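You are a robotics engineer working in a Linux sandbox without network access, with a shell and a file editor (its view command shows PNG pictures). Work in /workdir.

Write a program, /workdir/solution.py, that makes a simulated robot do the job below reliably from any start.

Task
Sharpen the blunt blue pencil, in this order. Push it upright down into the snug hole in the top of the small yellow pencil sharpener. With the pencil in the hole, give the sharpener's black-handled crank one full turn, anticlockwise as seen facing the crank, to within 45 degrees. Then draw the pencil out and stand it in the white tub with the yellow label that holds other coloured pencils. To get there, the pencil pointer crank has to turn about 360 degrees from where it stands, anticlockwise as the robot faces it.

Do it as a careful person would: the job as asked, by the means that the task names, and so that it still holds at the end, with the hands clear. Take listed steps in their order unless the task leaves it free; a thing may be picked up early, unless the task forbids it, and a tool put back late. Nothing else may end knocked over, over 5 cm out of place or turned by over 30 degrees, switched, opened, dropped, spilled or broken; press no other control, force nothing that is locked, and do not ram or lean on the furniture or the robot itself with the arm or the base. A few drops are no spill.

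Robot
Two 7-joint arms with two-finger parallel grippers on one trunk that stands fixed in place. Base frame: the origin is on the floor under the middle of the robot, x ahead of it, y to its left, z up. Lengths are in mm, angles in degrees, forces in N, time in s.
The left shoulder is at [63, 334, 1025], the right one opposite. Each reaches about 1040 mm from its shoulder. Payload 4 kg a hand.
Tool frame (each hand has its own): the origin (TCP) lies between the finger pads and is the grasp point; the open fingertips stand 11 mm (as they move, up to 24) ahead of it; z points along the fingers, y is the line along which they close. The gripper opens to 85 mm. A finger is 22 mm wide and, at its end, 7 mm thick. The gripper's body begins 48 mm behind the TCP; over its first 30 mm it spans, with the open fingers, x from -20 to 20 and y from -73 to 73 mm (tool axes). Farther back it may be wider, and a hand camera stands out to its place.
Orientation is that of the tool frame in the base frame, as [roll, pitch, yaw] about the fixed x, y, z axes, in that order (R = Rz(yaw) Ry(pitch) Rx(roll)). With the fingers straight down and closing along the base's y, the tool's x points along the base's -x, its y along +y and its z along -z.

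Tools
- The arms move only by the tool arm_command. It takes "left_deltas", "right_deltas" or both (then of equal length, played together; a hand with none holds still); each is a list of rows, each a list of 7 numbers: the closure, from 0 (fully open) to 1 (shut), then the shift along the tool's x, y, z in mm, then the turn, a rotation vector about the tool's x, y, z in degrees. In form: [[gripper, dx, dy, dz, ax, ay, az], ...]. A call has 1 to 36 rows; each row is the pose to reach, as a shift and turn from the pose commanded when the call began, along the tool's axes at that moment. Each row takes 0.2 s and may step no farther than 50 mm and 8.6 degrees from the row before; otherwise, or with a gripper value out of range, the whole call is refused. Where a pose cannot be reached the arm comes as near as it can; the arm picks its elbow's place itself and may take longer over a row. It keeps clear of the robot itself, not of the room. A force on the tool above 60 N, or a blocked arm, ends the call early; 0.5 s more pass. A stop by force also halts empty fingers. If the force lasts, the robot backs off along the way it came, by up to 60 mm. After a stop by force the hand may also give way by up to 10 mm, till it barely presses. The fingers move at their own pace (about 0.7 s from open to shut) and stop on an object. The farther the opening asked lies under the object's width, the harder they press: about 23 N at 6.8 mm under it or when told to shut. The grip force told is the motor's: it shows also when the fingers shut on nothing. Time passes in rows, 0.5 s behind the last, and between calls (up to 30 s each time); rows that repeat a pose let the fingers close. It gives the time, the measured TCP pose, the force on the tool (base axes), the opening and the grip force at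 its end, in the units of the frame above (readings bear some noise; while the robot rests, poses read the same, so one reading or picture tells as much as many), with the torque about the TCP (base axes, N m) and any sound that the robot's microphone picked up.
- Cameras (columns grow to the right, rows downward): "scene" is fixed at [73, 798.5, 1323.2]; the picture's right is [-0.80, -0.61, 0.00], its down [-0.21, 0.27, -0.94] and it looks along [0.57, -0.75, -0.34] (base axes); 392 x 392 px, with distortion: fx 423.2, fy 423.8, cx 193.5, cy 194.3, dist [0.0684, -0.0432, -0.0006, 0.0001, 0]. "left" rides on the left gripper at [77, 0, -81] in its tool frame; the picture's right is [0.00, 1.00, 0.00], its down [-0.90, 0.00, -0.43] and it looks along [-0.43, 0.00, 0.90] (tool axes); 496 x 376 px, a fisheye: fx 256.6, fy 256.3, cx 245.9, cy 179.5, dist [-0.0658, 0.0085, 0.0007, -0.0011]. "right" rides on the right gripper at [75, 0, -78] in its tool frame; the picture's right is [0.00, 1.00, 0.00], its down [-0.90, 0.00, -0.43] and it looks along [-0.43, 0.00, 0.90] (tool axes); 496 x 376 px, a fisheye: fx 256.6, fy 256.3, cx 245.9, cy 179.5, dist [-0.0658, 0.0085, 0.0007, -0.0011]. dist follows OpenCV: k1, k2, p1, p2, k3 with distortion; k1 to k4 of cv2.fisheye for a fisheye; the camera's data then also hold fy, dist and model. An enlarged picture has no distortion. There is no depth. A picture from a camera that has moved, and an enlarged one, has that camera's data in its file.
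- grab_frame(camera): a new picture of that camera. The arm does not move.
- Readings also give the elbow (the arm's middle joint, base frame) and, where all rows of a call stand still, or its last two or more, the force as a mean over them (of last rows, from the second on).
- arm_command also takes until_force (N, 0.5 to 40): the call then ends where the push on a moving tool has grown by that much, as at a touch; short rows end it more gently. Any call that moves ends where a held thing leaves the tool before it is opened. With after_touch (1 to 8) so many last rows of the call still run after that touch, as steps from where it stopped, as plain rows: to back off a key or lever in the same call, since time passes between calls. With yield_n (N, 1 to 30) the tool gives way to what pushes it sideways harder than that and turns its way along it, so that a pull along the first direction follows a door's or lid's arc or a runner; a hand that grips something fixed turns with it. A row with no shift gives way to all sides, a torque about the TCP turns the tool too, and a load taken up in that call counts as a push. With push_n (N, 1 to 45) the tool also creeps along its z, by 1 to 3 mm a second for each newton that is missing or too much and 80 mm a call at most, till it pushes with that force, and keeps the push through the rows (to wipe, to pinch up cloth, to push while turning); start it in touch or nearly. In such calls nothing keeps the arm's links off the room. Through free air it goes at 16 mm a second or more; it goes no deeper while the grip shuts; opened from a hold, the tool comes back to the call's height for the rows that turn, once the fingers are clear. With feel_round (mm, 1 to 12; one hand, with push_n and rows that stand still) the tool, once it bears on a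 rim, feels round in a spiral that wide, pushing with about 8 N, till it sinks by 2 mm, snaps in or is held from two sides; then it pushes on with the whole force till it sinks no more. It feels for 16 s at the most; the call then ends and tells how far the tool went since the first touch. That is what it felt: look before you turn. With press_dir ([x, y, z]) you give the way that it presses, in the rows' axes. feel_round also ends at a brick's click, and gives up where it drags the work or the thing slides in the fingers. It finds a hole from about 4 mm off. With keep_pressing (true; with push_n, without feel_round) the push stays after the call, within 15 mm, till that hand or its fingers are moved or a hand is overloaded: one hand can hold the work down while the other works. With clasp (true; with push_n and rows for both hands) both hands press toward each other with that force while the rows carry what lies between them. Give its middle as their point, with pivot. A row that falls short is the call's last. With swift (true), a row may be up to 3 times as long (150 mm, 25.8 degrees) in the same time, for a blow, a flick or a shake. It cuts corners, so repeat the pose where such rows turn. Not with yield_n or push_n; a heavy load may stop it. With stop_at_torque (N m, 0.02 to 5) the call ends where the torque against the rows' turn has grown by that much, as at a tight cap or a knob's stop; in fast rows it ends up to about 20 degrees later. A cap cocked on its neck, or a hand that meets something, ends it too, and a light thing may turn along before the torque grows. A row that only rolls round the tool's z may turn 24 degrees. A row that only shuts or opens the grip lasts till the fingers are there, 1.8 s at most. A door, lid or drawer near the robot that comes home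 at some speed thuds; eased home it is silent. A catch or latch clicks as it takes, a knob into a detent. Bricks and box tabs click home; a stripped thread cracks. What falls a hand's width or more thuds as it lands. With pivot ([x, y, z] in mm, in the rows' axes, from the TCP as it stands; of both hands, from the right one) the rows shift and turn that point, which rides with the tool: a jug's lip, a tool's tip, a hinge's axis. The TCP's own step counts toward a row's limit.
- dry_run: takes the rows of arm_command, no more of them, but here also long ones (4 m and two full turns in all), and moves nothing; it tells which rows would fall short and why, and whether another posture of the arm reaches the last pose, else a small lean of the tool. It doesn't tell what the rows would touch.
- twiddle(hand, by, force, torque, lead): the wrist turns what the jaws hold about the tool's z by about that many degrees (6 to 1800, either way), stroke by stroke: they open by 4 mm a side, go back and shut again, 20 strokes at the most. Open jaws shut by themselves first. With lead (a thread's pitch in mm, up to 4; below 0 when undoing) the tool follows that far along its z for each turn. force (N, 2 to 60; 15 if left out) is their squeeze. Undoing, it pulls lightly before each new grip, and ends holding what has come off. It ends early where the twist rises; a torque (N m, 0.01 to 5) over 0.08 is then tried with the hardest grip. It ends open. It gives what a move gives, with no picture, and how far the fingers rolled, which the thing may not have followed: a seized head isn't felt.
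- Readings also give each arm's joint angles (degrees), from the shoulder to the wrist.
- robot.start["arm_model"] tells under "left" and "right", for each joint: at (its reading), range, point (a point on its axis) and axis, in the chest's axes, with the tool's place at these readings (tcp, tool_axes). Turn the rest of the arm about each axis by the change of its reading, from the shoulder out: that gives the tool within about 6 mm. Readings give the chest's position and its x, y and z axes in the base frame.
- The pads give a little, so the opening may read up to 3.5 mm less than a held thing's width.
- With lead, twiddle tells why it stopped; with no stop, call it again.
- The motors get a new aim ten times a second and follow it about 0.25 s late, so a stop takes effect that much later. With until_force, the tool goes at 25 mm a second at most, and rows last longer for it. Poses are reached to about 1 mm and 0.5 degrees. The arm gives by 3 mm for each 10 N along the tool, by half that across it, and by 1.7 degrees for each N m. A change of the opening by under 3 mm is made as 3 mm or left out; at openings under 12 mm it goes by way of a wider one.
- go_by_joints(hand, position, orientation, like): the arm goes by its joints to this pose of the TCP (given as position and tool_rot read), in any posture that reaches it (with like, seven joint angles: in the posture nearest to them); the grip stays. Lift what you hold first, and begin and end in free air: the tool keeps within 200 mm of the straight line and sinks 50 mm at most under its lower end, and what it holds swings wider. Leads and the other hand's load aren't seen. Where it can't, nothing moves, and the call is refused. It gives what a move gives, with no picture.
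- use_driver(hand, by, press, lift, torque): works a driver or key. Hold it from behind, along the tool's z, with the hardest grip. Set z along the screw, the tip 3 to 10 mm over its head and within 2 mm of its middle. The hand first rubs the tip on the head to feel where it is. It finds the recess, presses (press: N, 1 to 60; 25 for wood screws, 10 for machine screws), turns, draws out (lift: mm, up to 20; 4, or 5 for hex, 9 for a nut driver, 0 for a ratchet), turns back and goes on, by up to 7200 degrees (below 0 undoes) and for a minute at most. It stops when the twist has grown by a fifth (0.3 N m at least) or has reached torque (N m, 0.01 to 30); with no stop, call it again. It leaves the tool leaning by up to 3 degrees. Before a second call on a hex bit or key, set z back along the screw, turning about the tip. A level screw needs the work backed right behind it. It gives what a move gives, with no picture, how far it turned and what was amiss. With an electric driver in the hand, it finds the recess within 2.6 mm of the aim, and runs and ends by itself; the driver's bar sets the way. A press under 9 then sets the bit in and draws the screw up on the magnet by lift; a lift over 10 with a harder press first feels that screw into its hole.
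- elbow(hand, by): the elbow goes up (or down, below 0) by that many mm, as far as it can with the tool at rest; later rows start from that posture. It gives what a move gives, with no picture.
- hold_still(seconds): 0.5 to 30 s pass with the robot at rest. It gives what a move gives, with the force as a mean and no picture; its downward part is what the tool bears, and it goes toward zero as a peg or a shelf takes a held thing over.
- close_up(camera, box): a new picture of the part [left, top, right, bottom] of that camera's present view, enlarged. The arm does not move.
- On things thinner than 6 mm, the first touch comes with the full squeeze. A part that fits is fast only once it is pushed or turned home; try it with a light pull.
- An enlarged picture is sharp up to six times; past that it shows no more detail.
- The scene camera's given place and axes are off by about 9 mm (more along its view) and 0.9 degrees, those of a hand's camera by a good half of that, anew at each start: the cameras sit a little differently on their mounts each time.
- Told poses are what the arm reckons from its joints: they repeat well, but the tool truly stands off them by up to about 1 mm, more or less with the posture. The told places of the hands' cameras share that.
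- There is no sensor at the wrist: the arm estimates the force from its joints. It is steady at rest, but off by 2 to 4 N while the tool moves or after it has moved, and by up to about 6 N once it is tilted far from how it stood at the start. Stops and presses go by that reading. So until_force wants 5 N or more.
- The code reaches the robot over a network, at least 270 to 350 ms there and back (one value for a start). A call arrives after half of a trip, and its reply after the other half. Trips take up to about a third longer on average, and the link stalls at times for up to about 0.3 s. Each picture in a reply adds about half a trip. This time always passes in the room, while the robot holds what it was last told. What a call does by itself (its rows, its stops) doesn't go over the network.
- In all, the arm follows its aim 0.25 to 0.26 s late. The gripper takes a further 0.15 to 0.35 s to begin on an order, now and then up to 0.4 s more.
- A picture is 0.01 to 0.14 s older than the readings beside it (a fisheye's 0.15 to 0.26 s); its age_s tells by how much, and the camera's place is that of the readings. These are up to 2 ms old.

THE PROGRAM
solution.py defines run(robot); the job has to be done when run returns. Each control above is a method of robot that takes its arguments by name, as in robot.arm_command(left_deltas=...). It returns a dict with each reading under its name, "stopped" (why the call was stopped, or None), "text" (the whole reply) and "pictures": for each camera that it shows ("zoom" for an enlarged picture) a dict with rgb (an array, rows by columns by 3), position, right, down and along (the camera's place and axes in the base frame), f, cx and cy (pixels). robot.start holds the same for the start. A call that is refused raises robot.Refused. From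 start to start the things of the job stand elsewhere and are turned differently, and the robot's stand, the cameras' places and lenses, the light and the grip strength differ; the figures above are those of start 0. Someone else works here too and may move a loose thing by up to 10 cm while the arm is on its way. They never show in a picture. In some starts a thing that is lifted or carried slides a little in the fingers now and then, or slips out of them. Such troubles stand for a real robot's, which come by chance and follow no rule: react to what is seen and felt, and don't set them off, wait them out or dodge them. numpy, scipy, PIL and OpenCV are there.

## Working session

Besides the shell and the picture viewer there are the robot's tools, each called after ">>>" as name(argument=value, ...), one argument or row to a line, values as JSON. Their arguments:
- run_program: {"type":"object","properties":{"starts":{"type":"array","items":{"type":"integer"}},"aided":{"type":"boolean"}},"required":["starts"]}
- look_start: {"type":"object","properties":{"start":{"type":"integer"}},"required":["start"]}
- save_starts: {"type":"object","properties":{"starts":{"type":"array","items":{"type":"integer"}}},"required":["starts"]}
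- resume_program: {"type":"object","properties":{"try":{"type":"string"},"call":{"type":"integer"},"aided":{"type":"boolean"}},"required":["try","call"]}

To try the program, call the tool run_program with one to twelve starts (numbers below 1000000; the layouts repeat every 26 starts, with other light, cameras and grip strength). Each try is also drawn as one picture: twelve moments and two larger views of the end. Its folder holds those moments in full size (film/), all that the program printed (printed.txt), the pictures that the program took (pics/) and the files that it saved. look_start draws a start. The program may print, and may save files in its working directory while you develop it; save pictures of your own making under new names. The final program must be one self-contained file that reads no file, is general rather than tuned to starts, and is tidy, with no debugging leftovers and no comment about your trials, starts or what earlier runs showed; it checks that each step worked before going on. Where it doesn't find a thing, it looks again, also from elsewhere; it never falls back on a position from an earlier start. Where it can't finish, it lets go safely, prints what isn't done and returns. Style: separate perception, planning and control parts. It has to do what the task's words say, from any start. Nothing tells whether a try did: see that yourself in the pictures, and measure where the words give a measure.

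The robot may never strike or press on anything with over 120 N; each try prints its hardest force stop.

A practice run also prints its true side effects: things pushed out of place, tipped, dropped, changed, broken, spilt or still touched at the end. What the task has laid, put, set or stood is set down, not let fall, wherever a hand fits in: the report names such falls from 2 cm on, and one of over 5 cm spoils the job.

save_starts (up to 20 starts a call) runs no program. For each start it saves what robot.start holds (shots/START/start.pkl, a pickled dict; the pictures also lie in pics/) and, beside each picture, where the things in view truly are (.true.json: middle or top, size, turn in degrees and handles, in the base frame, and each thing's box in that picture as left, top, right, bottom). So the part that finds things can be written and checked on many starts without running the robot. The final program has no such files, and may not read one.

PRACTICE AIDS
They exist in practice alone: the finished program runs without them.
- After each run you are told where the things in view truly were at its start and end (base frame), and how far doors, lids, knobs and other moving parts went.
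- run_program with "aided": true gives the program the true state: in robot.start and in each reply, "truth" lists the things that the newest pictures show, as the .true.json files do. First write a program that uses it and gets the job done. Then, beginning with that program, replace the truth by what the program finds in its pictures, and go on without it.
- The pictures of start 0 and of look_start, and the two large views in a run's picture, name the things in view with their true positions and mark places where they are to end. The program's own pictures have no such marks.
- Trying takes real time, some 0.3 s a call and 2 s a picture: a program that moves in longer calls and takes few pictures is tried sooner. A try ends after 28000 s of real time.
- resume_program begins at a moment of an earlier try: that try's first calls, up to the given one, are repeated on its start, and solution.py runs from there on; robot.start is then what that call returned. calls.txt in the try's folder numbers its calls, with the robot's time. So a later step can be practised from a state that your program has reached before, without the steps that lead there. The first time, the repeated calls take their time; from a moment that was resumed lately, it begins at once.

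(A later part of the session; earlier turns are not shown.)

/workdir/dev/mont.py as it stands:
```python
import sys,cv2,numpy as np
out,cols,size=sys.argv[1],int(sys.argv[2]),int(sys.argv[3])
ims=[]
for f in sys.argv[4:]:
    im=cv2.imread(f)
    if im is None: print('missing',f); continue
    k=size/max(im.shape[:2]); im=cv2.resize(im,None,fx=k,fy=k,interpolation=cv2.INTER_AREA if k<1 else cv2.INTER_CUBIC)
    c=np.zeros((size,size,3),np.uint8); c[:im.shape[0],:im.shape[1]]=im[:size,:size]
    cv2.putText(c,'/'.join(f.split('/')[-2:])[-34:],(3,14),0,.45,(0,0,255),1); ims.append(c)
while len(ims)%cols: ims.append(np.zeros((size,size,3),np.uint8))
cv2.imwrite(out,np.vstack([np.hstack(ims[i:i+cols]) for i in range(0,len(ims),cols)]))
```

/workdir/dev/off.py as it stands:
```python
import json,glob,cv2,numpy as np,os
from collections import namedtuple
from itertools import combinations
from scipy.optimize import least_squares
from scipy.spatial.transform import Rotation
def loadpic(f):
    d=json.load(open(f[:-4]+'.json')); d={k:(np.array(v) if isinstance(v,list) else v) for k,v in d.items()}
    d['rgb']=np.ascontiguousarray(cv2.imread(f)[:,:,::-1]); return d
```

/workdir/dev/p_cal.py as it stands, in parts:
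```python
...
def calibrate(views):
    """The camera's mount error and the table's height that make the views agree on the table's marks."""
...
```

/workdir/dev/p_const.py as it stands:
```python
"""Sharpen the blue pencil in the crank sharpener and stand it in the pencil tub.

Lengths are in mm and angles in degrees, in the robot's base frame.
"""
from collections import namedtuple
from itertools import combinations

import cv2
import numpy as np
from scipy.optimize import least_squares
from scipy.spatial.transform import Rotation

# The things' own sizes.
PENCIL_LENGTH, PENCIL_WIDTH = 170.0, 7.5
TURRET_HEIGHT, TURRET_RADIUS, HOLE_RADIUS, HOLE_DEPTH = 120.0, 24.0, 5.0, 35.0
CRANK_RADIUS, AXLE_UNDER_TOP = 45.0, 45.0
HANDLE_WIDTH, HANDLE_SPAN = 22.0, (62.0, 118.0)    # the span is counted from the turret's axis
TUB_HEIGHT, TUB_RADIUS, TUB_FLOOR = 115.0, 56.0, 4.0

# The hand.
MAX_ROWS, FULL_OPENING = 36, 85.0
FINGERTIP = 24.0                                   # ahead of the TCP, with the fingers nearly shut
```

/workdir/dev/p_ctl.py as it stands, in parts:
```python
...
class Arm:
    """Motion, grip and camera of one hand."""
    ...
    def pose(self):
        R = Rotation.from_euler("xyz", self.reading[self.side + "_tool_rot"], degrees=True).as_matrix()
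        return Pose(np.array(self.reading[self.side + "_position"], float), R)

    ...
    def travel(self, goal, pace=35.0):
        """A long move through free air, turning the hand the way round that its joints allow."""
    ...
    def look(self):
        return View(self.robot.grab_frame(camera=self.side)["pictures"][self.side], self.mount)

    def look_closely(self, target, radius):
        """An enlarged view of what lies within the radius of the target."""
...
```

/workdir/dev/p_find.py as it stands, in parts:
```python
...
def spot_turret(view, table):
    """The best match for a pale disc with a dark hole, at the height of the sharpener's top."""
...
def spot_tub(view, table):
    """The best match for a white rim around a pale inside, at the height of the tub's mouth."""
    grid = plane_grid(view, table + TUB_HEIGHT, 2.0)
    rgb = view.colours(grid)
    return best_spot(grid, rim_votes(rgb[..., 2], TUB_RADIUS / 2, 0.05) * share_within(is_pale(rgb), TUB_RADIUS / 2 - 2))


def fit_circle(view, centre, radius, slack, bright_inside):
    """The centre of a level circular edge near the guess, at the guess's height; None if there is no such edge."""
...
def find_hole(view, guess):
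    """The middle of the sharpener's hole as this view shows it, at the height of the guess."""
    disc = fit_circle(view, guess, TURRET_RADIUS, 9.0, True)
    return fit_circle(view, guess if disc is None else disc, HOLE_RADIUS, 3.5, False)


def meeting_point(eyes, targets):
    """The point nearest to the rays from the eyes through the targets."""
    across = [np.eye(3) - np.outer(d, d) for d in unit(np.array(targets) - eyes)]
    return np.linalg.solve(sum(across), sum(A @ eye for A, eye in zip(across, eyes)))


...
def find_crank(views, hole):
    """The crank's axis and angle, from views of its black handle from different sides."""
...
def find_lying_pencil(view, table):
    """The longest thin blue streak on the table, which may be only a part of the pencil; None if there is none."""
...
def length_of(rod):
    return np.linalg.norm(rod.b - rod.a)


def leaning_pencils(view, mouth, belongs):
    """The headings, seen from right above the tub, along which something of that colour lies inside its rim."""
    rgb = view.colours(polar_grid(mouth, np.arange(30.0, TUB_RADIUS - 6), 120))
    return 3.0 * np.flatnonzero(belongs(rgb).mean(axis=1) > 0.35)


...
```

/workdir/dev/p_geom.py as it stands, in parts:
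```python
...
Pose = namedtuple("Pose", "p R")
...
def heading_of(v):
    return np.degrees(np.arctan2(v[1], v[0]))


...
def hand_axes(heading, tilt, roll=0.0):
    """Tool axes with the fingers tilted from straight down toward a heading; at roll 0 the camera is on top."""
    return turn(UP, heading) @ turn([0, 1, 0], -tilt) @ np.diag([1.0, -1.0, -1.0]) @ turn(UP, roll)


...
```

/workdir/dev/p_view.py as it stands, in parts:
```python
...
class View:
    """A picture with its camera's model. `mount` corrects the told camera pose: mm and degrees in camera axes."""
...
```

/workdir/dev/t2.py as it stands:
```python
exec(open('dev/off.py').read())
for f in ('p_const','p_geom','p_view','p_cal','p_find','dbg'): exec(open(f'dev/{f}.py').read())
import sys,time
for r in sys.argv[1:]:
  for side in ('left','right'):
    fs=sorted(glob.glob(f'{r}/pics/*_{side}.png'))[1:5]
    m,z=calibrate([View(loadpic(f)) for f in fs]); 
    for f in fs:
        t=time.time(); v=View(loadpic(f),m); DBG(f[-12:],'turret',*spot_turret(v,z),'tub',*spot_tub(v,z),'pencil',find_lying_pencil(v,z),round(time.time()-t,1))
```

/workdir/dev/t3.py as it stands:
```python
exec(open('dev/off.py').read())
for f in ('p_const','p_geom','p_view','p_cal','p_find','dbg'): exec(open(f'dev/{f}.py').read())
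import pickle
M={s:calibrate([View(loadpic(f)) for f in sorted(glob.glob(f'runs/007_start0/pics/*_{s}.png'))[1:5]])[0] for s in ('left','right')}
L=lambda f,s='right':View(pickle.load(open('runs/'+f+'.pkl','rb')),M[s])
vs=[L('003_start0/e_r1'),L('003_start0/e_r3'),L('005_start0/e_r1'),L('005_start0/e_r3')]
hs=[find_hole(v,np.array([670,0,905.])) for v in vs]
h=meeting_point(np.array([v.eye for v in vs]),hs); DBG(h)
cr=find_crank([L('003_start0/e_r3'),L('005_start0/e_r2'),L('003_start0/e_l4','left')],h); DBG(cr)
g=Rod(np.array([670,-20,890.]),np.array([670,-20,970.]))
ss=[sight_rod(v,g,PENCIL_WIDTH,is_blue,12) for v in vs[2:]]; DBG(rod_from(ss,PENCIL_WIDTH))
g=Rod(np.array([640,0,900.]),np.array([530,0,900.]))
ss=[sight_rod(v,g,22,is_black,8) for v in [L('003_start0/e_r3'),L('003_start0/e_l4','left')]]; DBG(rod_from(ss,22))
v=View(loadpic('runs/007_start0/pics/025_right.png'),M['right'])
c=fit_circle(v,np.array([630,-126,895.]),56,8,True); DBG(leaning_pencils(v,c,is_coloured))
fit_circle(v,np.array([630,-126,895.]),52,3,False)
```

```bash
cd /workdir; sed -i 's/= 120.0, 24.0, 5.0, 35.0/= 125.0, 28.0, 6.0, 40.0/; s/^CRANK_RADIUS, AXLE_UNDER_TOP = 45.0, 45.0/CRANK_RADIUS, AXLE_UNDER_TOP = 45.0, 50.0/' dev/p_const.py; python3 dev/t3.py | sed 's/array//g';python3 dev/t2.py runs/007_start0 | sed 's/array//g' | cut -c1-120
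```

```text
   cal [  1.5    2.02  -1.21  -0.07   0.25   0.03 779.03] 463 1157 0.51 [160, 142, 125, 252, 206, 272]
   cal [  3.89   1.8  -16.4   -0.17   0.46  -0.22 781.26] 367 1281 0.45 [185, 195, 176, 253, 212, 260]
   circle [670.96   1.16 905.  ] 29.91 0.99
   circle [670.95   1.15 905.  ] 6.37 1.0
   circle [671.38   1.08 905.  ] 30.06 0.96
   circle [671.35   1.08 905.  ] 6.27 1.0
   circle [672.6    0.72 905.  ] 30.19 0.94
   circle [672.57   0.73 905.  ] 6.39 1.0
   circle [669.89   2.59 905.  ] 30.02 0.93
   circle [669.88   2.6  905.  ] 6.35 1.0
   [669.61   0.97 906.87]
   crank rough Crank(hub=([669.61,   0.97, 856.87]), axis=([-1., -0., -0.]), angle=0) 7.666666666666668
   rod 107 107 [-0.01  0.17] 0.0 53.0 19.700000000000003
   rod 106 106 [-0.01  0.92] 0.0 53.5 17.8
   rod 44 112 [  0.01 -23.21] 29.5 55.5 18.3
   crank [  0.08   8.   -15.26] [ 6.68  6.34 -6.22 -7.02 -6.29 -5.85 -5.09]
   None
   rod 61 64 [ 0.01 -1.54] 19.5 79.0 7.9
   rod 123 123 [0.01 1.04] 17.5 79.5 7.4
   Rod(a=([667.68, -21.16, 912.49]), b=([667.56, -20.88, 968.72]))
   rod 130 130 [-0.   -0.74] 19.0 85.5 19.900000000000002
   rod 55 124 [-0.    1.38] 23.5 57.0 17.1
   Rod(a=([616.41,   0.84, 901.51]), b=([555.24,   1.  , 901.29]))
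   circle [ 628.99 -124.73  895.  ] 58.49 0.93
   [ 36.  39.  42.  45. 105. 108. 111. 114. 138. 141. 144.]
   circle [ 631.98 -123.97  895.  ] 51.44 0.58
   cal [  1.5    2.02  -1.21  -0.07   0.25   0.03 779.03] 463 1157 0.51 [160, 142, 125, 252, 206, 272]
   003_left.png turret 0.24021682 [670.79  -1.31 904.03] tub 0.4082736 [ 629.79 -120.31  894.03] pencil Rod(a=([751.22, 
   007_left.png turret 0.10881515 [276.87 281.32 904.03] tub 0.34409064 [379.87 124.32 894.03] pencil Rod(a=([751.16, 41
   010_left.png turret 0.94295967 [671.1   -3.19 904.03] tub 0.46569243 [ 631.1  -121.19  894.03] pencil Rod(a=([750.79,
   014_left.png turret 0.2926795 [640.66 501.91 904.03] tub 0.41002592 [763.66 174.91 894.03] pencil Rod(a=([750.64, 403
   cal [  3.89   1.8  -16.4   -0.17   0.46  -0.22 781.26] 367 1281 0.45 [185, 195, 176, 253, 212, 260]
   18_right.png turret 0.82513124 [668.84  -1.01 906.26] tub 0.41423574 [ 625.84 -127.01  896.26] pencil None 0.7
   21_right.png turret 0.08661426 [ 596.77 -121.74  906.26] tub 0.40971884 [ 378.77 -119.74  896.26] pencil None 0.6
   25_right.png turret 0.96005076 [667.86  -1.64 906.26] tub 0.6914236 [ 630.86 -126.64  896.26] pencil Rod(a=([749.64, 
   29_right.png turret 0.16185658 [ 672.57 -679.31  906.26] tub 0.50269765 [ 763.57 -451.31  896.26] pencil None 0.5
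```

```bash
cd /workdir/dev && sed -i 's/= 125.0, 28.0, 6.0, 40.0/= 125.0, 30.0, 6.3, 40.0/' p_const.py && cat > e5.py <<'E'
def view_pose(arm, target, heading, elevation, distance):
    R = hand_axes(heading, 90 - elevation + 25.5)
    return Pose(target - distance * R @ arm.camera.R[:, 2] - R @ arm.camera.p, R)
def run(robot):
    import json
    truth={}
    class W:
        start=robot.start
        def __getattr__(s,n):
            def f(**k):
                r=getattr(robot,n)(**k)
                for t in r.get('truth',[]):
                    if t['name'] in('pencil tub','table pencils'): truth['tub']=(t.get('centre') or t['top'])[:2]
                    if t['name']=='pencil pointer hole': truth['hole']=t['top'][:2]
                    if t['name']=='blunt pencil' and t['centre'][0]<880: truth['pencil']=t['centre'][:2]
                return r
            return f
    w=W()
    for side in ('left','right'):
        a=Arm(w,side); s=a.outward; vs=[]
        for (x,y,z),h,t,r in [((540,260,1080),0,0,180),((580,240,1080),0,15,90),((620,340,1040),-45,45,0),((620,220,1060),0,25,0)]:
            g=Pose(np.array([x,s*y,z],float),hand_axes(s*h,t,s*r))
            a.travel(g); vs.append(a.look())
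        a.mount,z=calibrate(vs)
        print(a.joints, a.reading[side+'_elbow'])
        a.reading=robot.elbow(hand=side,by=200); print(a.joints, a.reading[side+'_elbow'], a.pose.p-a.aim.p)
    H=np.array([*truth['hole'],905.])
    for h,e,d in [(15,88,260),(75,48,350),(10,48,350)]:
        a.travel(view_pose(a,H-[40,0,0],h,e,d)); print(a.joints); a.look_closely(H-[45,0,0],90)
    T=np.array([*truth['tub'],895.])
    a.travel(view_pose(a,T,heading_of(T-a.model.shoulder),90,270)); a.look_closely(T,85)
    json.dump(truth,open('truth.json','w'))
E
cat p_const.py p_geom.py p_view.py p_cal.py p_find.py p_kin.py p_ctl.py e5.py > ../solution.py; echo 'def DBG(*a): pass' >> ../solution.py
```

```text
(no output)
```

>>> run_program(
  starts=[2,3,7,12,16,21,23,25],
  aided=true,
)

```text
start 2: the program ran to its end; ended at 79 s after 39 calls; force stops 0; side effects: none; picture: runs/008_start2/film.png
truly, at the start (base frame, mm): blunt pencil middle [750.0, 335.0, 783.0], turned 180.0 degrees; pencil pointer hole top [670.0, 0.0, 865.0], turned 180.0 degrees; pencil pointer crank middle [598.0, 0.0, 887.0], turned to 0.0 degrees (shut 0.0, open 360.0); table pencils top [615.0, -466.0, 784.0], turned 15.0 degrees; colored pencil middle [604.0, -425.0, 868.0], turned -165.0 degrees
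truly, at the end (base frame, mm): blunt pencil middle [750.0, 335.0, 783.0], turned 180.0 degrees; pencil pointer hole top [670.0, 0.0, 865.0], turned 180.0 degrees; pencil pointer crank middle [598.0, 0.0, 887.0], turned to 0.0 degrees (shut 0.0, open 360.0); table pencils top [615.0, -466.0, 784.0], turned 15.0 degrees; colored pencil middle [604.0, -425.0, 868.0], turned -165.0 degrees; colored pencil middle [604.0, -507.0, 863.0], turned -15.0 degrees; colored pencil middle [655.0, -477.0, 863.0], turned 75.0 degrees; colored pencil middle [644.0, -496.0, 861.0], turned 45.0 degrees; pencil tub middle [615.0, -466.0, 838.0], turned 15.0 degrees; eyelet press lever middle [874.0, -61.0, 1026.0], turned to -0.0 degrees (shut 0.0, open 65.0); finished tray middle [870.0, -350.0, 802.0], turned 180.0 degrees; eyelet press ram middle [910.0, -80.0, 914.0], slid to -0.0 (shut 0.0, open 20.0)
truly, parts that move: pencil pointer crank turns from 0 (shut) to 360 (open) degrees: 0 at the start, 0 to 0 on the way, 0 at the end; eyelet press lever turns from 0 (shut) to 65 (open) degrees: -0 at the start, -0 to -0 on the way, -0 at the end; eyelet press ram slides from 0 (shut) to 20 (open) mm: -0 at the start, -0 to -0 on the way, -0 at the end
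JOINTS left
[ 50.8  25.   55.2  87.1 -23.8  53.8   7. ] [182.0, 193.0, 1404.0]
[34.2 20.3 28.5 86.3 -7.1 51.  -6.3] [185.9, 251.0, 1418.1] [ 0.6 -0.2  0.3]
[32.5 20.2 25.9 86.2 -5.6 51.  -7.3] [187.9, -256.0, 1419.1]
[32.5 20.2 25.9 86.2 -5.6 51.  -7.2] [187.9, -256.0, 1419.1] [ 0.6  0.5 -0.4]
[ 48.1  25.8  19.7  78.6  -0.8  50.5 -17. ]
[-32.8  34.6 -25.6  97.3 -62.   64.9 122.5]
[  27.3   17.6  -48.   131.1  103.3   66.6 -137.7]

start 3: the program ran to its end; ended at 75 s after 39 calls; force stops 0; side effects: none; picture: runs/008_start3/film.png
truly, at the start (base frame, mm): blunt pencil middle [750.0, 385.0, 783.0], turned 180.0 degrees; pencil pointer hole top [670.0, 50.0, 865.0], turned 180.0 degrees; pencil pointer crank middle [598.0, 50.0, 887.0], turned to 0.0 degrees (shut 0.0, open 360.0); table pencils top [646.0, -446.0, 784.0], turned 90.0 degrees
truly, at the end (base frame, mm): blunt pencil middle [750.0, 385.0, 783.0], turned 180.0 degrees; pencil pointer hole top [670.0, 50.0, 865.0], turned 180.0 degrees; pencil pointer crank middle [598.0, 50.0, 887.0], turned to 0.0 degrees (shut 0.0, open 360.0); table pencils top [646.0, -446.0, 784.0], turned 90.0 degrees; colored pencil middle [603.0, -446.0, 868.0], turned -90.0 degrees; colored pencil middle [667.0, -410.0, 863.0], turned 150.0 degrees; colored pencil middle [682.0, -425.0, 861.0], turned 120.0 degrees; colored pencil middle [682.0, -467.0, 863.0], turned 60.0 degrees; pencil tub middle [646.0, -446.0, 838.0], turned 90.0 degrees; eyelet press lever middle [874.0, -11.0, 1026.0], turned to -0.0 degrees (shut 0.0, open 65.0); finished tray middle [870.0, -300.0, 802.0], turned 180.0 degrees; eyelet press ram middle [910.0, -30.0, 914.0], slid to -0.0 (shut 0.0, open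 20.0)
truly, parts that move: pencil pointer crank turns from 0 (shut) to 360 (open) degrees: 0 at the start, 0 to 0 on the way, 0 at the end; eyelet press lever turns from 0 (shut) to 65 (open) degrees: -0 at the start, -0 to -0 on the way, -0 at the end; eyelet press ram slides from 0 (shut) to 20 (open) mm: -0 at the start, -0 to -0 on the way, -0 at the end
JOINTS left
[ 51.   25.   55.3  87.2 -23.6  53.6   7.3] [181.1, 193.0, 1404.0]
[34.1 20.2 28.2 86.5 -6.6 50.7 -6.2] [185.9, 251.8, 1419.0] [ 0.  -0.1  0.1]
[ 52.7  26.5  59.5  86.8 -27.3  55.4   9.8] [184.0, -181.9, 1399.1]
[ 41.8  21.9  40.3  86.5 -14.3  52.1  -0.3] [183.9, -228.1, 1413.9] [0.1 0.5 0.1]
[ 58.6  31.7  33.2  71.6 -10.1  54.9 -14.5]
[-24.3  32.7 -21.5  99.3 -67.9  61.9 123.7]
[  87.3   16.6   20.6  125.3   97.4   47.7 -138.9]

start 7: the program ran to its end; ended at 67 s after 39 calls; force stops 0; side effects: none; picture: runs/008_start7/film.png
truly, at the start (base frame, mm): blunt pencil middle [700.0, 385.0, 783.0], turned 180.0 degrees; pencil pointer hole top [620.0, 50.0, 865.0], turned 180.0 degrees; pencil pointer crank middle [548.0, 50.0, 887.0], turned to 0.0 degrees (shut 0.0, open 360.0); colored pencil middle [575.0, -97.0, 868.0], turned -129.0 degrees; colored pencil middle [624.0, -163.0, 863.0], turned 21.0 degrees; colored pencil middle [648.0, -109.0, 863.0], turned 111.0 degrees; colored pencil middle [650.0, -131.0, 861.0], turned 81.0 degrees; pencil tub middle [609.0, -124.0, 838.0], turned 51.0 degrees; eyelet press lever middle [824.0, -11.0, 1026.0], turned to -0.0 degrees (shut 0.0, open 65.0)
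truly, at the end (base frame, mm): blunt pencil middle [700.0, 385.0, 783.0], turned 180.0 degrees; pencil pointer hole top [620.0, 50.0, 865.0], turned 180.0 degrees; pencil pointer crank middle [548.0, 50.0, 887.0], turned to 0.0 degrees (shut 0.0, open 360.0); table pencils top [609.0, -124.0, 784.0], turned 51.0 degrees; colored pencil middle [575.0, -97.0, 868.0], turned -129.0 degrees; colored pencil middle [624.0, -163.0, 863.0], turned 21.0 degrees; colored pencil middle [648.0, -109.0, 863.0], turned 111.0 degrees; colored pencil middle [650.0, -131.0, 861.0], turned 81.0 degrees; pencil tub middle [609.0, -124.0, 838.0], turned 51.0 degrees; eyelet press lever middle [824.0, -11.0, 1026.0], turned to -0.0 degrees (shut 0.0, open 65.0); eyelet press ram middle [860.0, -30.0, 914.0], slid to -0.0 (shut 0.0, open 20.0); finished tray middle [820.0, -300.0, 802.0], turned 180.0 degrees
truly, parts that move: pencil pointer crank turns from 0 (shut) to 360 (open) degrees: 0 at the start, 0 to 0 on the way, 0 at the end; eyelet press lever turns from 0 (shut) to 65 (open) degrees: -0 at the start, -0 to -0 on the way, -0 at the end; eyelet press ram slides from 0 (shut) to 20 (open) mm: -0 at the start, -0 to -0 on the way, -0 at the end
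[ 53.3  26.6  60.6  87.2 -28.   55.3  10.4] [183.0, 180.0, 1398.0]
[ 42.1  21.8  40.8  86.7 -14.6  51.9  -0.1] [183.0, 228.1, 1414.0] [-0.5  0.  -0.1]
[ 41.4  21.7  39.4  86.6 -13.5  51.8  -0.9] [183.9, -230.0, 1414.0]
[28.8 19.7 20.7 86.1 -3.  50.8 -9.3] [189.1, -266.0, 1419.7] [0.2 0.3 0.2]
[ 53.9  24.6  15.2  80.2   7.3  51.6 -29.7]
[  27.2   35.4   57.2  110.8   91.1 -101.   -44.1]
JOINTS right
[ 80.   15.5   0.4 127.6 -88.  -60.   40.5]

start 12: the program crashed; ended at 49 s after 32 calls; force stops 0; side effects: none; picture: runs/008_start12/film.png
truly, at the start (base frame, mm): blunt pencil middle [700.0, 285.0, 783.0], turned 180.0 degrees; pencil pointer hole top [620.0, -50.0, 865.0], turned 180.0 degrees; pencil pointer crank middle [548.0, -50.0, 887.0], turned to 0.0 degrees (shut 0.0, open 360.0); table pencils top [553.0, -364.0, 784.0], turned -71.0 degrees; colored pencil middle [512.0, -357.0, 863.0], turned -101.0 degrees
truly, at the end (base frame, mm): blunt pencil middle [700.0, 285.0, 783.0], turned 180.0 degrees; pencil pointer hole top [620.0, -50.0, 865.0], turned 180.0 degrees; pencil pointer crank middle [548.0, -50.0, 887.0], turned to 0.0 degrees (shut 0.0, open 360.0); table pencils top [553.0, -364.0, 784.0], turned -71.0 degrees; colored pencil middle [593.0, -350.0, 868.0], turned 109.0 degrees; colored pencil middle [512.0, -357.0, 863.0], turned -101.0 degrees; colored pencil middle [526.0, -396.0, 861.0], turned -41.0 degrees; colored pencil middle [545.0, -405.0, 863.0], turned -11.0 degrees; pencil tub middle [553.0, -364.0, 838.0], turned -71.0 degrees; eyelet press lever middle [824.0, -111.0, 1026.0], turned to -0.0 degrees (shut 0.0, open 65.0); eyelet press ram middle [860.0, -130.0, 914.0], slid to -0.0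 (shut 0.0, open 20.0); finished tray middle [820.0, -400.0, 802.0], turned 180.0 degrees
truly, parts that move: pencil pointer crank turns from 0 (shut) to 360 (open) degrees: 0 at the start, 0 to 0 on the way, 0 at the end; eyelet press lever turns from 0 (shut) to 65 (open) degrees: -0 at the start, -0 to -0 on the way, -0 at the end; eyelet press ram slides from 0 (shut) to 20 (open) mm: -0 at the start, -0 to -0 on the way, -0 at the end
[ 39.3  21.3  36.6  86.4 -12.2  51.7  -1.8] [185.1, 236.0, 1415.1]
[ 24.4  19.5  14.7  85.8  -0.2  50.9 -11.4] [190.9, 276.9, 1421.0] [ 0.3  0.4 -0.1]
[ 53.4  27.   61.   86.8 -28.2  55.8  10.5] [183.8, -178.2, 1396.9]
[ 42.6  22.1  41.5  86.5 -14.8  52.2   0.1] [184.1, -225.9, 1412.9] [-0.2  0.   0.2]
[ 61.5  17.5  36.8  93.4  -5.7  45.6 -10.6]
[   8.2   35.7   49.3  104.8  100.3 -105.5  -40.5]
Traceback (most recent call last):
  File "solution.py", line 572, in run
    a.travel(view_pose(a,H-[40,0,0],h,e,d)); print(a.joints); a.look_closely(H-[45,0,0],90)
    ~~~~~~~~^^^^^^^^^^^^^^^^^^^^^^^^^^^^^^^
  File "solution.py", line 500, in travel
    raise Trouble(f"the {self.side} hand cannot reach a pose")
<run_path>.Trouble: the right hand cannot reach a pose

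start 16: the program ran to its end; ended at 67 s after 39 calls; force stops 0; side effects: none; picture: runs/008_start16/film.png
truly, at the start (base frame, mm): blunt pencil middle [700.0, 335.0, 783.0], turned 180.0 degrees; pencil pointer hole top [620.0, 0.0, 865.0], turned 180.0 degrees; pencil pointer crank middle [548.0, 0.0, 887.0], turned to 0.0 degrees (shut 0.0, open 360.0)
truly, at the end (base frame, mm): blunt pencil middle [700.0, 335.0, 783.0], turned 180.0 degrees; pencil pointer hole top [620.0, 0.0, 865.0], turned 180.0 degrees; pencil pointer crank middle [548.0, 0.0, 887.0], turned to 0.0 degrees (shut 0.0, open 360.0); table pencils top [673.0, -148.0, 784.0], turned -115.0 degrees; colored pencil middle [639.0, -172.0, 863.0], turned -55.0 degrees; colored pencil middle [632.0, -152.0, 861.0], turned -85.0 degrees; colored pencil middle [649.0, -114.0, 863.0], turned -145.0 degrees; colored pencil middle [712.0, -166.0, 868.0], turned 65.0 degrees; eyelet press lever middle [824.0, -61.0, 1026.0], turned to -0.0 degrees (shut 0.0, open 65.0); pencil tub middle [673.0, -148.0, 838.0], turned -115.0 degrees; eyelet press ram middle [860.0, -80.0, 914.0], slid to -0.0 (shut 0.0, open 20.0); finished tray middle [820.0, -350.0, 802.0], turned 180.0 degrees; seal embosser lever middle [1064.0, -65.0, 990.0], turned to -0.0 degrees (shut 0.0, open 65.0)
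truly, parts that move: pencil pointer crank turns from 0 (shut) to 360 (open) degrees: 0 at the start, 0 to 0 on the way, 0 at the end; eyelet press lever turns from 0 (shut) to 65 (open) degrees: -0 at the start, -0 to -0 on the way, -0 at the end; eyelet press ram slides from 0 (shut) to 20 (open) mm: -0 at the start, -0 to -0 on the way, -0 at the end; seal embosser lever turns from 0 (shut) to 65 (open) degrees: -0 at the start, -0 to -0 on the way, -0 at the end
[ 37.5  20.6  33.6  86.8 -10.4  50.9  -3.2] [184.2, 243.1, 1417.1]
[ 37.5  20.7  33.6  86.8 -10.4  51.   -3.1] [184.2, 243.1, 1417.1] [0.  0.3 0.2]
[ 52.2  26.   58.2  86.9 -25.9  54.7   9. ] [183.1, -186.0, 1401.1]
[ 40.8  21.6  38.5  86.6 -12.9  51.6  -1.3] [184.2, -232.0, 1415.0] [ 0.5  0.3 -0.2]
[ 62.1  21.3  33.1  87.5  -4.1  48.  -16.5]
[  16.4   34.2   50.8  107.9   96.5 -101.5  -42.5]
JOINTS right
[ 77.    9.8  -0.5 135.4 -84.9 -58.9  37.7]

start 21: the program ran to its end; ended at 70 s after 39 calls; force stops 0; side effects: none; picture: runs/008_start21/film.png
truly, at the start (base frame, mm): blunt pencil middle [700.0, 335.0, 783.0], turned -180.0 degrees; pencil pointer hole top [620.0, 0.0, 865.0], turned -180.0 degrees; pencil pointer crank middle [548.0, 0.0, 887.0], turned to 0.0 degrees (shut 0.0, open 360.0); colored pencil middle [556.0, -150.0, 868.0], turned 178.0 degrees; colored pencil middle [532.0, -228.0, 863.0], turned -32.0 degrees; colored pencil middle [573.0, -230.0, 861.0], turned 28.0 degrees; colored pencil middle [590.0, -215.0, 863.0], turned 58.0 degrees; pencil tub middle [554.0, -193.0, 838.0], turned -2.0 degrees
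truly, at the end (base frame, mm): blunt pencil middle [700.0, 335.0, 783.0], turned -180.0 degrees; pencil pointer hole top [620.0, 0.0, 865.0], turned -180.0 degrees; pencil pointer crank middle [548.0, 0.0, 887.0], turned to 0.0 degrees (shut 0.0, open 360.0); table pencils top [554.0, -193.0, 784.0], turned -2.0 degrees; colored pencil middle [532.0, -228.0, 863.0], turned -32.0 degrees; colored pencil middle [556.0, -150.0, 868.0], turned 178.0 degrees; colored pencil middle [573.0, -230.0, 861.0], turned 28.0 degrees; colored pencil middle [590.0, -215.0, 863.0], turned 58.0 degrees; pencil tub middle [554.0, -193.0, 838.0], turned -2.0 degrees; eyelet press lever middle [824.0, -61.0, 1026.0], turned to -0.0 degrees (shut 0.0, open 65.0); eyelet press ram middle [860.0, -80.0, 914.0], slid to -0.0 (shut 0.0, open 20.0); finished tray middle [820.0, -350.0, 802.0], turned -180.0 degrees
truly, parts that move: pencil pointer crank turns from 0 (shut) to 360 (open) degrees: 0 at the start, 0 to 0 on the way, 0 at the end; eyelet press lever turns from 0 (shut) to 65 (open) degrees: -0 at the start, -0 to -0 on the way, -0 at the end; eyelet press ram slides from 0 (shut) to 20 (open) mm: -0 at the start, -0 to -0 on the way, -0 at the end
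[ 42.   21.5  40.   86.9 -13.6  51.4  -1. ] [182.1, 229.1, 1415.0]
[29.7 19.6 21.9 86.4 -3.5 50.5 -9.1] [186.9, 263.8, 1419.8] [0.1 0.1 0.2]
[ 51.5  25.2  56.5  87.3 -24.8  53.9   8.1] [180.9, -191.0, 1403.0]
[37.2 20.6 32.9 86.7 -9.7 51.  -3.8] [184.9, -243.9, 1416.8] [0.  0.3 0.4]
[ 58.9  20.7  27.5  87.7  -0.2  47.7 -20.2]
[  18.8   35.7   55.1  108.4   95.7 -104.3  -41.7]
JOINTS right
[ 77.4  10.2  -0.4 135.2 -85.2 -59.   37.6]

start 23: the program ran to its end; ended at 69 s after 39 calls; force stops 0; side effects: none; picture: runs/008_start23/film.png
truly, at the start (base frame, mm): blunt pencil middle [750.0, 385.0, 783.0], turned 180.0 degrees; pencil pointer hole top [670.0, 50.0, 865.0], turned 180.0 degrees; pencil pointer crank middle [598.0, 50.0, 887.0], turned to 0.0 degrees (shut 0.0, open 360.0); colored pencil middle [697.0, -172.0, 868.0], turned -43.0 degrees; colored pencil middle [713.0, -100.0, 863.0], turned -163.0 degrees; colored pencil middle [735.0, -100.0, 861.0], turned 167.0 degrees; pencil tub middle [726.0, -140.0, 838.0], turned 137.0 degrees; colored pencil middle [766.0, -128.0, 863.0], turned 107.0 degrees
truly, at the end (base frame, mm): blunt pencil middle [750.0, 385.0, 783.0], turned 180.0 degrees; pencil pointer hole top [670.0, 50.0, 865.0], turned 180.0 degrees; pencil pointer crank middle [598.0, 50.0, 887.0], turned to 0.0 degrees (shut 0.0, open 360.0); table pencils top [726.0, -140.0, 784.0], turned 137.0 degrees; colored pencil middle [697.0, -172.0, 868.0], turned -43.0 degrees; colored pencil middle [713.0, -100.0, 863.0], turned -163.0 degrees; colored pencil middle [735.0, -100.0, 861.0], turned 167.0 degrees; colored pencil middle [766.0, -128.0, 863.0], turned 107.0 degrees; eyelet press lever middle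 [874.0, -11.0, 1026.0], turned to -0.0 degrees (shut 0.0, open 65.0); pencil tub middle [726.0, -140.0, 838.0], turned 137.0 degrees; eyelet press ram middle [910.0, -30.0, 914.0], slid to -0.0 (shut 0.0, open 20.0); finished tray middle [870.0, -300.0, 802.0], turned 180.0 degrees; seal embosser lever middle [1114.0, -15.0, 990.0], turned to -0.0 degrees (shut 0.0, open 65.0)
truly, parts that move: pencil pointer crank turns from 0 (shut) to 360 (open) degrees: 0 at the start, 0 to 0 on the way, 0 at the end; eyelet press lever turns from 0 (shut) to 65 (open) degrees: -0 at the start, -0 to -0 on the way, -0 at the end; eyelet press ram slides from 0 (shut) to 20 (open) mm: -0 at the start, -0 to -0 on the way, -0 at the end; seal embosser lever turns from 0 (shut) to 65 (open) degrees: -0 at the start, -0 to -0 on the way, -0 at the end
[ 51.5  25.7  57.2  86.8 -25.6  54.8   8.7] [183.1, 188.0, 1400.9]
[ 37.6  20.9  33.9  86.3 -10.6  51.5  -3.2] [185.9, 240.9, 1416.8] [ 0.2 -0.1  0.1]
[ 40.2  21.4  37.6  86.7 -12.4  51.4  -1.7] [183.9, -234.0, 1415.1]
[28.5 19.7 20.4 86.1 -2.8 50.7 -9.4] [188.9, -266.0, 1420.1] [ 0.5 -0.1  0. ]
[ 48.5  29.8  14.8  71.7   3.8  53.9 -23.7]
[  24.6   39.9   54.8  100.8   87.1 -101.   -50.2]
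JOINTS right
[ 7.030e+01  1.630e+01 -1.000e-01  1.254e+02 -8.120e+01 -5.420e+01
  4.150e+01]

start 25: the program ran to its end; ended at 69 s after 39 calls; force stops 0; side effects: none; picture: runs/008_start25/film.png
truly, at the start (base frame, mm): blunt pencil middle [700.0, 335.0, 783.0], turned 180.0 degrees; pencil pointer hole top [620.0, 0.0, 865.0], turned 180.0 degrees; pencil pointer crank middle [548.0, 0.0, 887.0], turned to 0.0 degrees (shut 0.0, open 360.0)
truly, at the end (base frame, mm): blunt pencil middle [700.0, 335.0, 783.0], turned 180.0 degrees; pencil pointer hole top [620.0, 0.0, 865.0], turned 180.0 degrees; pencil pointer crank middle [548.0, 0.0, 887.0], turned to 0.0 degrees (shut 0.0, open 360.0); table pencils top [723.0, -143.0, 784.0], turned 144.0 degrees; eyelet press lever middle [824.0, -61.0, 1026.0], turned to -0.0 degrees (shut 0.0, open 65.0); colored pencil middle [698.0, -178.0, 868.0], turned -36.0 degrees; colored pencil middle [706.0, -105.0, 863.0], turned -156.0 degrees; colored pencil middle [727.0, -102.0, 861.0], turned 174.0 degrees; colored pencil middle [761.0, -126.0, 863.0], turned 114.0 degrees; pencil tub middle [723.0, -143.0, 838.0], turned 144.0 degrees; eyelet press ram middle [860.0, -80.0, 914.0], slid to -0.0 (shut 0.0, open 20.0); finished tray middle [820.0, -350.0, 802.0], turned 180.0 degrees; seal embosser lever middle [1064.0, -65.0, 990.0], turned to -0.0 degrees (shut 0.0, open 65.0)
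truly, parts that move: pencil pointer crank turns from 0 (shut) to 360 (open) degrees: 0 at the start, 0 to 0 on the way, 0 at the end; eyelet press lever turns from 0 (shut) to 65 (open) degrees: -0 at the start, -0 to -0 on the way, -0 at the end; eyelet press ram slides from 0 (shut) to 20 (open) mm: -0 at the start, -0 to -0 on the way, -0 at the end; seal embosser lever turns from 0 (shut) to 65 (open) degrees: -0 at the start, -0 to -0 on the way, -0 at the end
[ 53.5  26.6  60.6  87.4 -27.8  55.   10.3] [182.1, 179.9, 1398.8]
[ 43.1  21.9  42.1  87.  -15.1  51.8   0.3] [182.1, 225.2, 1414.2] [-0.5  0.2  0.4]
[ 52.2  26.1  58.3  86.8 -26.1  54.9   8.9] [183.2, -185.1, 1399.9]
[ 40.9  21.6  38.8  86.5 -13.1  51.8  -1.3] [183.9, -231.0, 1414.1] [0.3 0.  0. ]
[ 62.7  21.5  33.4  87.5  -3.9  48.1 -17. ]
[  17.7   35.    53.2  108.2   96.3 -103.1  -41.8]
JOINTS right
[ 75.6  10.3  -2.5 135.4 -84.7 -59.5  37.1]
```

```bash
cd /workdir; python3 dev/mont.py pics/m.jpg 6 300 $(for s in 2 3 7 16 21 25; do ls runs/008_start$s/pics/*_zoom.png; done | awk '{a[NR]=$0} END{for(k=1;k<=4;k++) for(i=k;i<=NR;i+=4) print a[i]}')
cat > dev/t4.py <<'E'
exec(open('dev/off.py').read())
for f in ('p_const','p_geom','p_view','p_cal','p_find'): exec(open(f'dev/{f}.py').read())
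import sys,time
np.set_printoptions(suppress=True,precision=1,linewidth=200)
DBG=lambda *a:None
for r in sys.argv[1:]:
  if not os.path.exists(r+'/truth.json'): continue
  T=json.load(open(r+'/truth.json'))
  for side in ('left','right'):
    fs=sorted(glob.glob(f'{r}/pics/*_{side}.png'))[1:5]
    m,z=calibrate([View(loadpic(f)) for f in fs]); out=[]
    for f in fs:
        v=View(loadpic(f),m); a,pa=spot_turret(v,z); b,pb=spot_tub(v,z); p=find_lying_pencil(v,z)
        out.append('%.2f%s %.2f%s %s'%(a,'+' if np.linalg.norm(pa[:2]-T['hole'])<5 else '-',b,'+' if np.linalg.norm(pb[:2]-T['tub'])<8 else '-','none' if p is None else '%d/%.0f'%(length_of(p),abs((p.a+p.b)[0]/2-T['pencil'][0]))))
    print(r[-7:],side[0],m,'%.1f'%z,' | '.join(out))
  zs=[View(loadpic(f),m) for f in sorted(glob.glob(f'{r}/pics/*_zoom.png'))]
  H=np.array([*T['hole'],905.]); hs=[find_hole(v,H) for v in zs[:3]]
  h=meeting_point(np.array([v.eye for v in zs[:3]]),hs); c=find_crank(zs[:3],h)
  t=fit_circle(zs[3],np.array([*T['tub'],895.]),57.5,8,True)
  print('      hole',h-H,'crank',c and (round(heading_of(-c.axis),1),round(c.angle,1)),'tub',t is not None and (t[:2]-T['tub'],leaning_pencils(zs[3],t,is_coloured)))
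E
python3 dev/t4.py runs/008_* | sed 's/array//g; s/np.float64//g'
```

```text
start16 l [-2.2  1.5  7.4 -0.3  0.  -0.3] 780.6 0.99+ 0.34- 164/0 | 0.07- 0.43- 165/0 | 0.43- 0.46- 165/1 | 0.97+ 0.52- 165/0
start16 r [-1.9 -3.5  6.3  0.4 -0.4 -0.2] 780.0 0.96+ 0.29+ none | 0.29- 0.57+ none | 0.23- 0.66+ none | 0.94+ 0.68+ 56/234
      hole [ 0.9 -2.1 -0.5] crank ((-0.2), (-0.5)) tub (([-0.1, -2.9]), ([120., 123., 126., 129., 180., 183., 186., 189., 213., 216., 219., 333., 336., 339.]))
_start2 l [ 1.  -4.1  0.3 -0.2 -0.2  0.5] 779.6 0.94+ 0.34- 164/1 | 0.09- 0.42- 165/0 | 0.20- 0.34- 161/1 | 0.93+ 0.41- 166/1
_start2 r [-0.8 -3.  -7.   0.4 -0.2 -0.3] 780.6 0.99+ 0.35- none | 0.09- 0.41- none | 0.14- 0.49- none | 0.94+ 0.49- none
      hole [ 1.5 -0.1 -0.4] crank ((-0.3), (-0.7)) tub (([-0.1,  0.1]), ([102., 105., 108., 252., 255., 258., 312., 315., 318., 342., 345., 348.]))
start21 l [-6.2  2.4 -3.4  0.1  0.2  0.1] 779.5 1.00+ 0.32- 165/0 | 0.11- 0.35- 166/1 | 0.36- 0.40- 164/0 | 0.99+ 0.47- 166/1
start21 r [-4.   4.3 14.7 -0.1  0.5 -0.2] 780.0 0.97+ 0.54+ none | 0.13- 0.60+ none | 0.23- 0.54+ none | 0.95+ 0.73+ 64/242
      hole [-1.4  0.9 -0.3] crank ((-0.1), (-0.8)) tub (([-2. ,  0.1]), ([ 87.,  90.,  93., 234., 237., 240., 294., 297., 300., 303., 324., 327., 330.]))
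start23 l [ 2.8  2.8  4.8 -0.2  0.3  0.1] 779.0 0.69+ 0.37- 130/2 | 0.12- 0.41- 165/2 | 0.79+ 0.50- 110/2 | 0.97+ 0.46- 165/2
start23 r [-1.4  1.2  5.3 -0.4  0.2  0.4] 779.6 0.74+ 0.47- none | 0.24- 0.45- none | 0.26- 0.44- none | 0.88+ 0.58+ 63/269
      hole [ 1.4 -3.6  1.2] crank ((-0.1), (-0.5)) tub (([ 1.3, -3.8]), ([ 15.,  18.,  21.,  75.,  78.,  81., 105., 108., 111., 225., 228., 231.]))
start25 l [ 2.5  2.7 -4.3 -0.   0.1  0.3] 779.3 0.89+ 0.34- 165/0 | 0.10- 0.37- 166/0 | 0.30- 0.47- 167/0 | 0.96+ 0.44+ 166/0
start25 r [ 4.7  5.2  3.3 -0.3  0.  -0.3] 779.7 0.98+ 0.32- none | 0.14- 0.37- none | 0.20- 0.41- none | 0.94+ 0.37- 53/239
      hole [-0.9 -0.3  0.1] crank ((-0.3), (-0.7)) tub (([-1.7,  0.1]), ([ 21.,  24.,  27.,  81.,  84.,  87., 111., 114., 117., 120., 231., 234., 237.]))
_start3 l [4.  1.5 7.2 0.2 0.3 0.1] 778.9 0.58+ 0.46- 124/0 | 0.10- 0.37- 164/1 | 0.78+ 0.45- 118/0 | 0.95+ 0.46- 166/0
_start3 r [ 2.   3.1 -2.2  0.2  0.2  0.5] 780.4 0.85+ 0.39+ none | 0.11- 0.40- none | 0.20- 0.44- none | 0.95+ 0.38- 59/267
      hole [ 2.2 -1.1 -0.8] crank ((-0.3), (-0.5)) tub (([ 0.6, -0.8]), ([ 27.,  30.,  33.,  57.,  60.,  63., 177., 180., 183., 327., 330., 333.]))
_start7 l [ 1.6  1.1 -5.9 -0.1  0.4  0.4] 779.5 0.98+ 0.30- 167/1 | 0.10- 0.34- 166/2 | 0.85+ 0.39- 145/1 | 0.96+ 0.38- 168/1
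_start7 r [-1.3 -5.   4.1 -0.1 -0.9  0.3] 783.2 0.61+ 0.41- none | 0.20- 0.53+ none | 0.18- 0.59+ none | 0.96+ 0.74+ none
      hole [-2.3 -0.1 -1.3] crank ((-0.2), (-0.7)) tub (([-1.9, -0.3]), ([ 18.,  21.,  24., 138., 141., 144., 288., 291., 294., 348., 351., 354.]))
```

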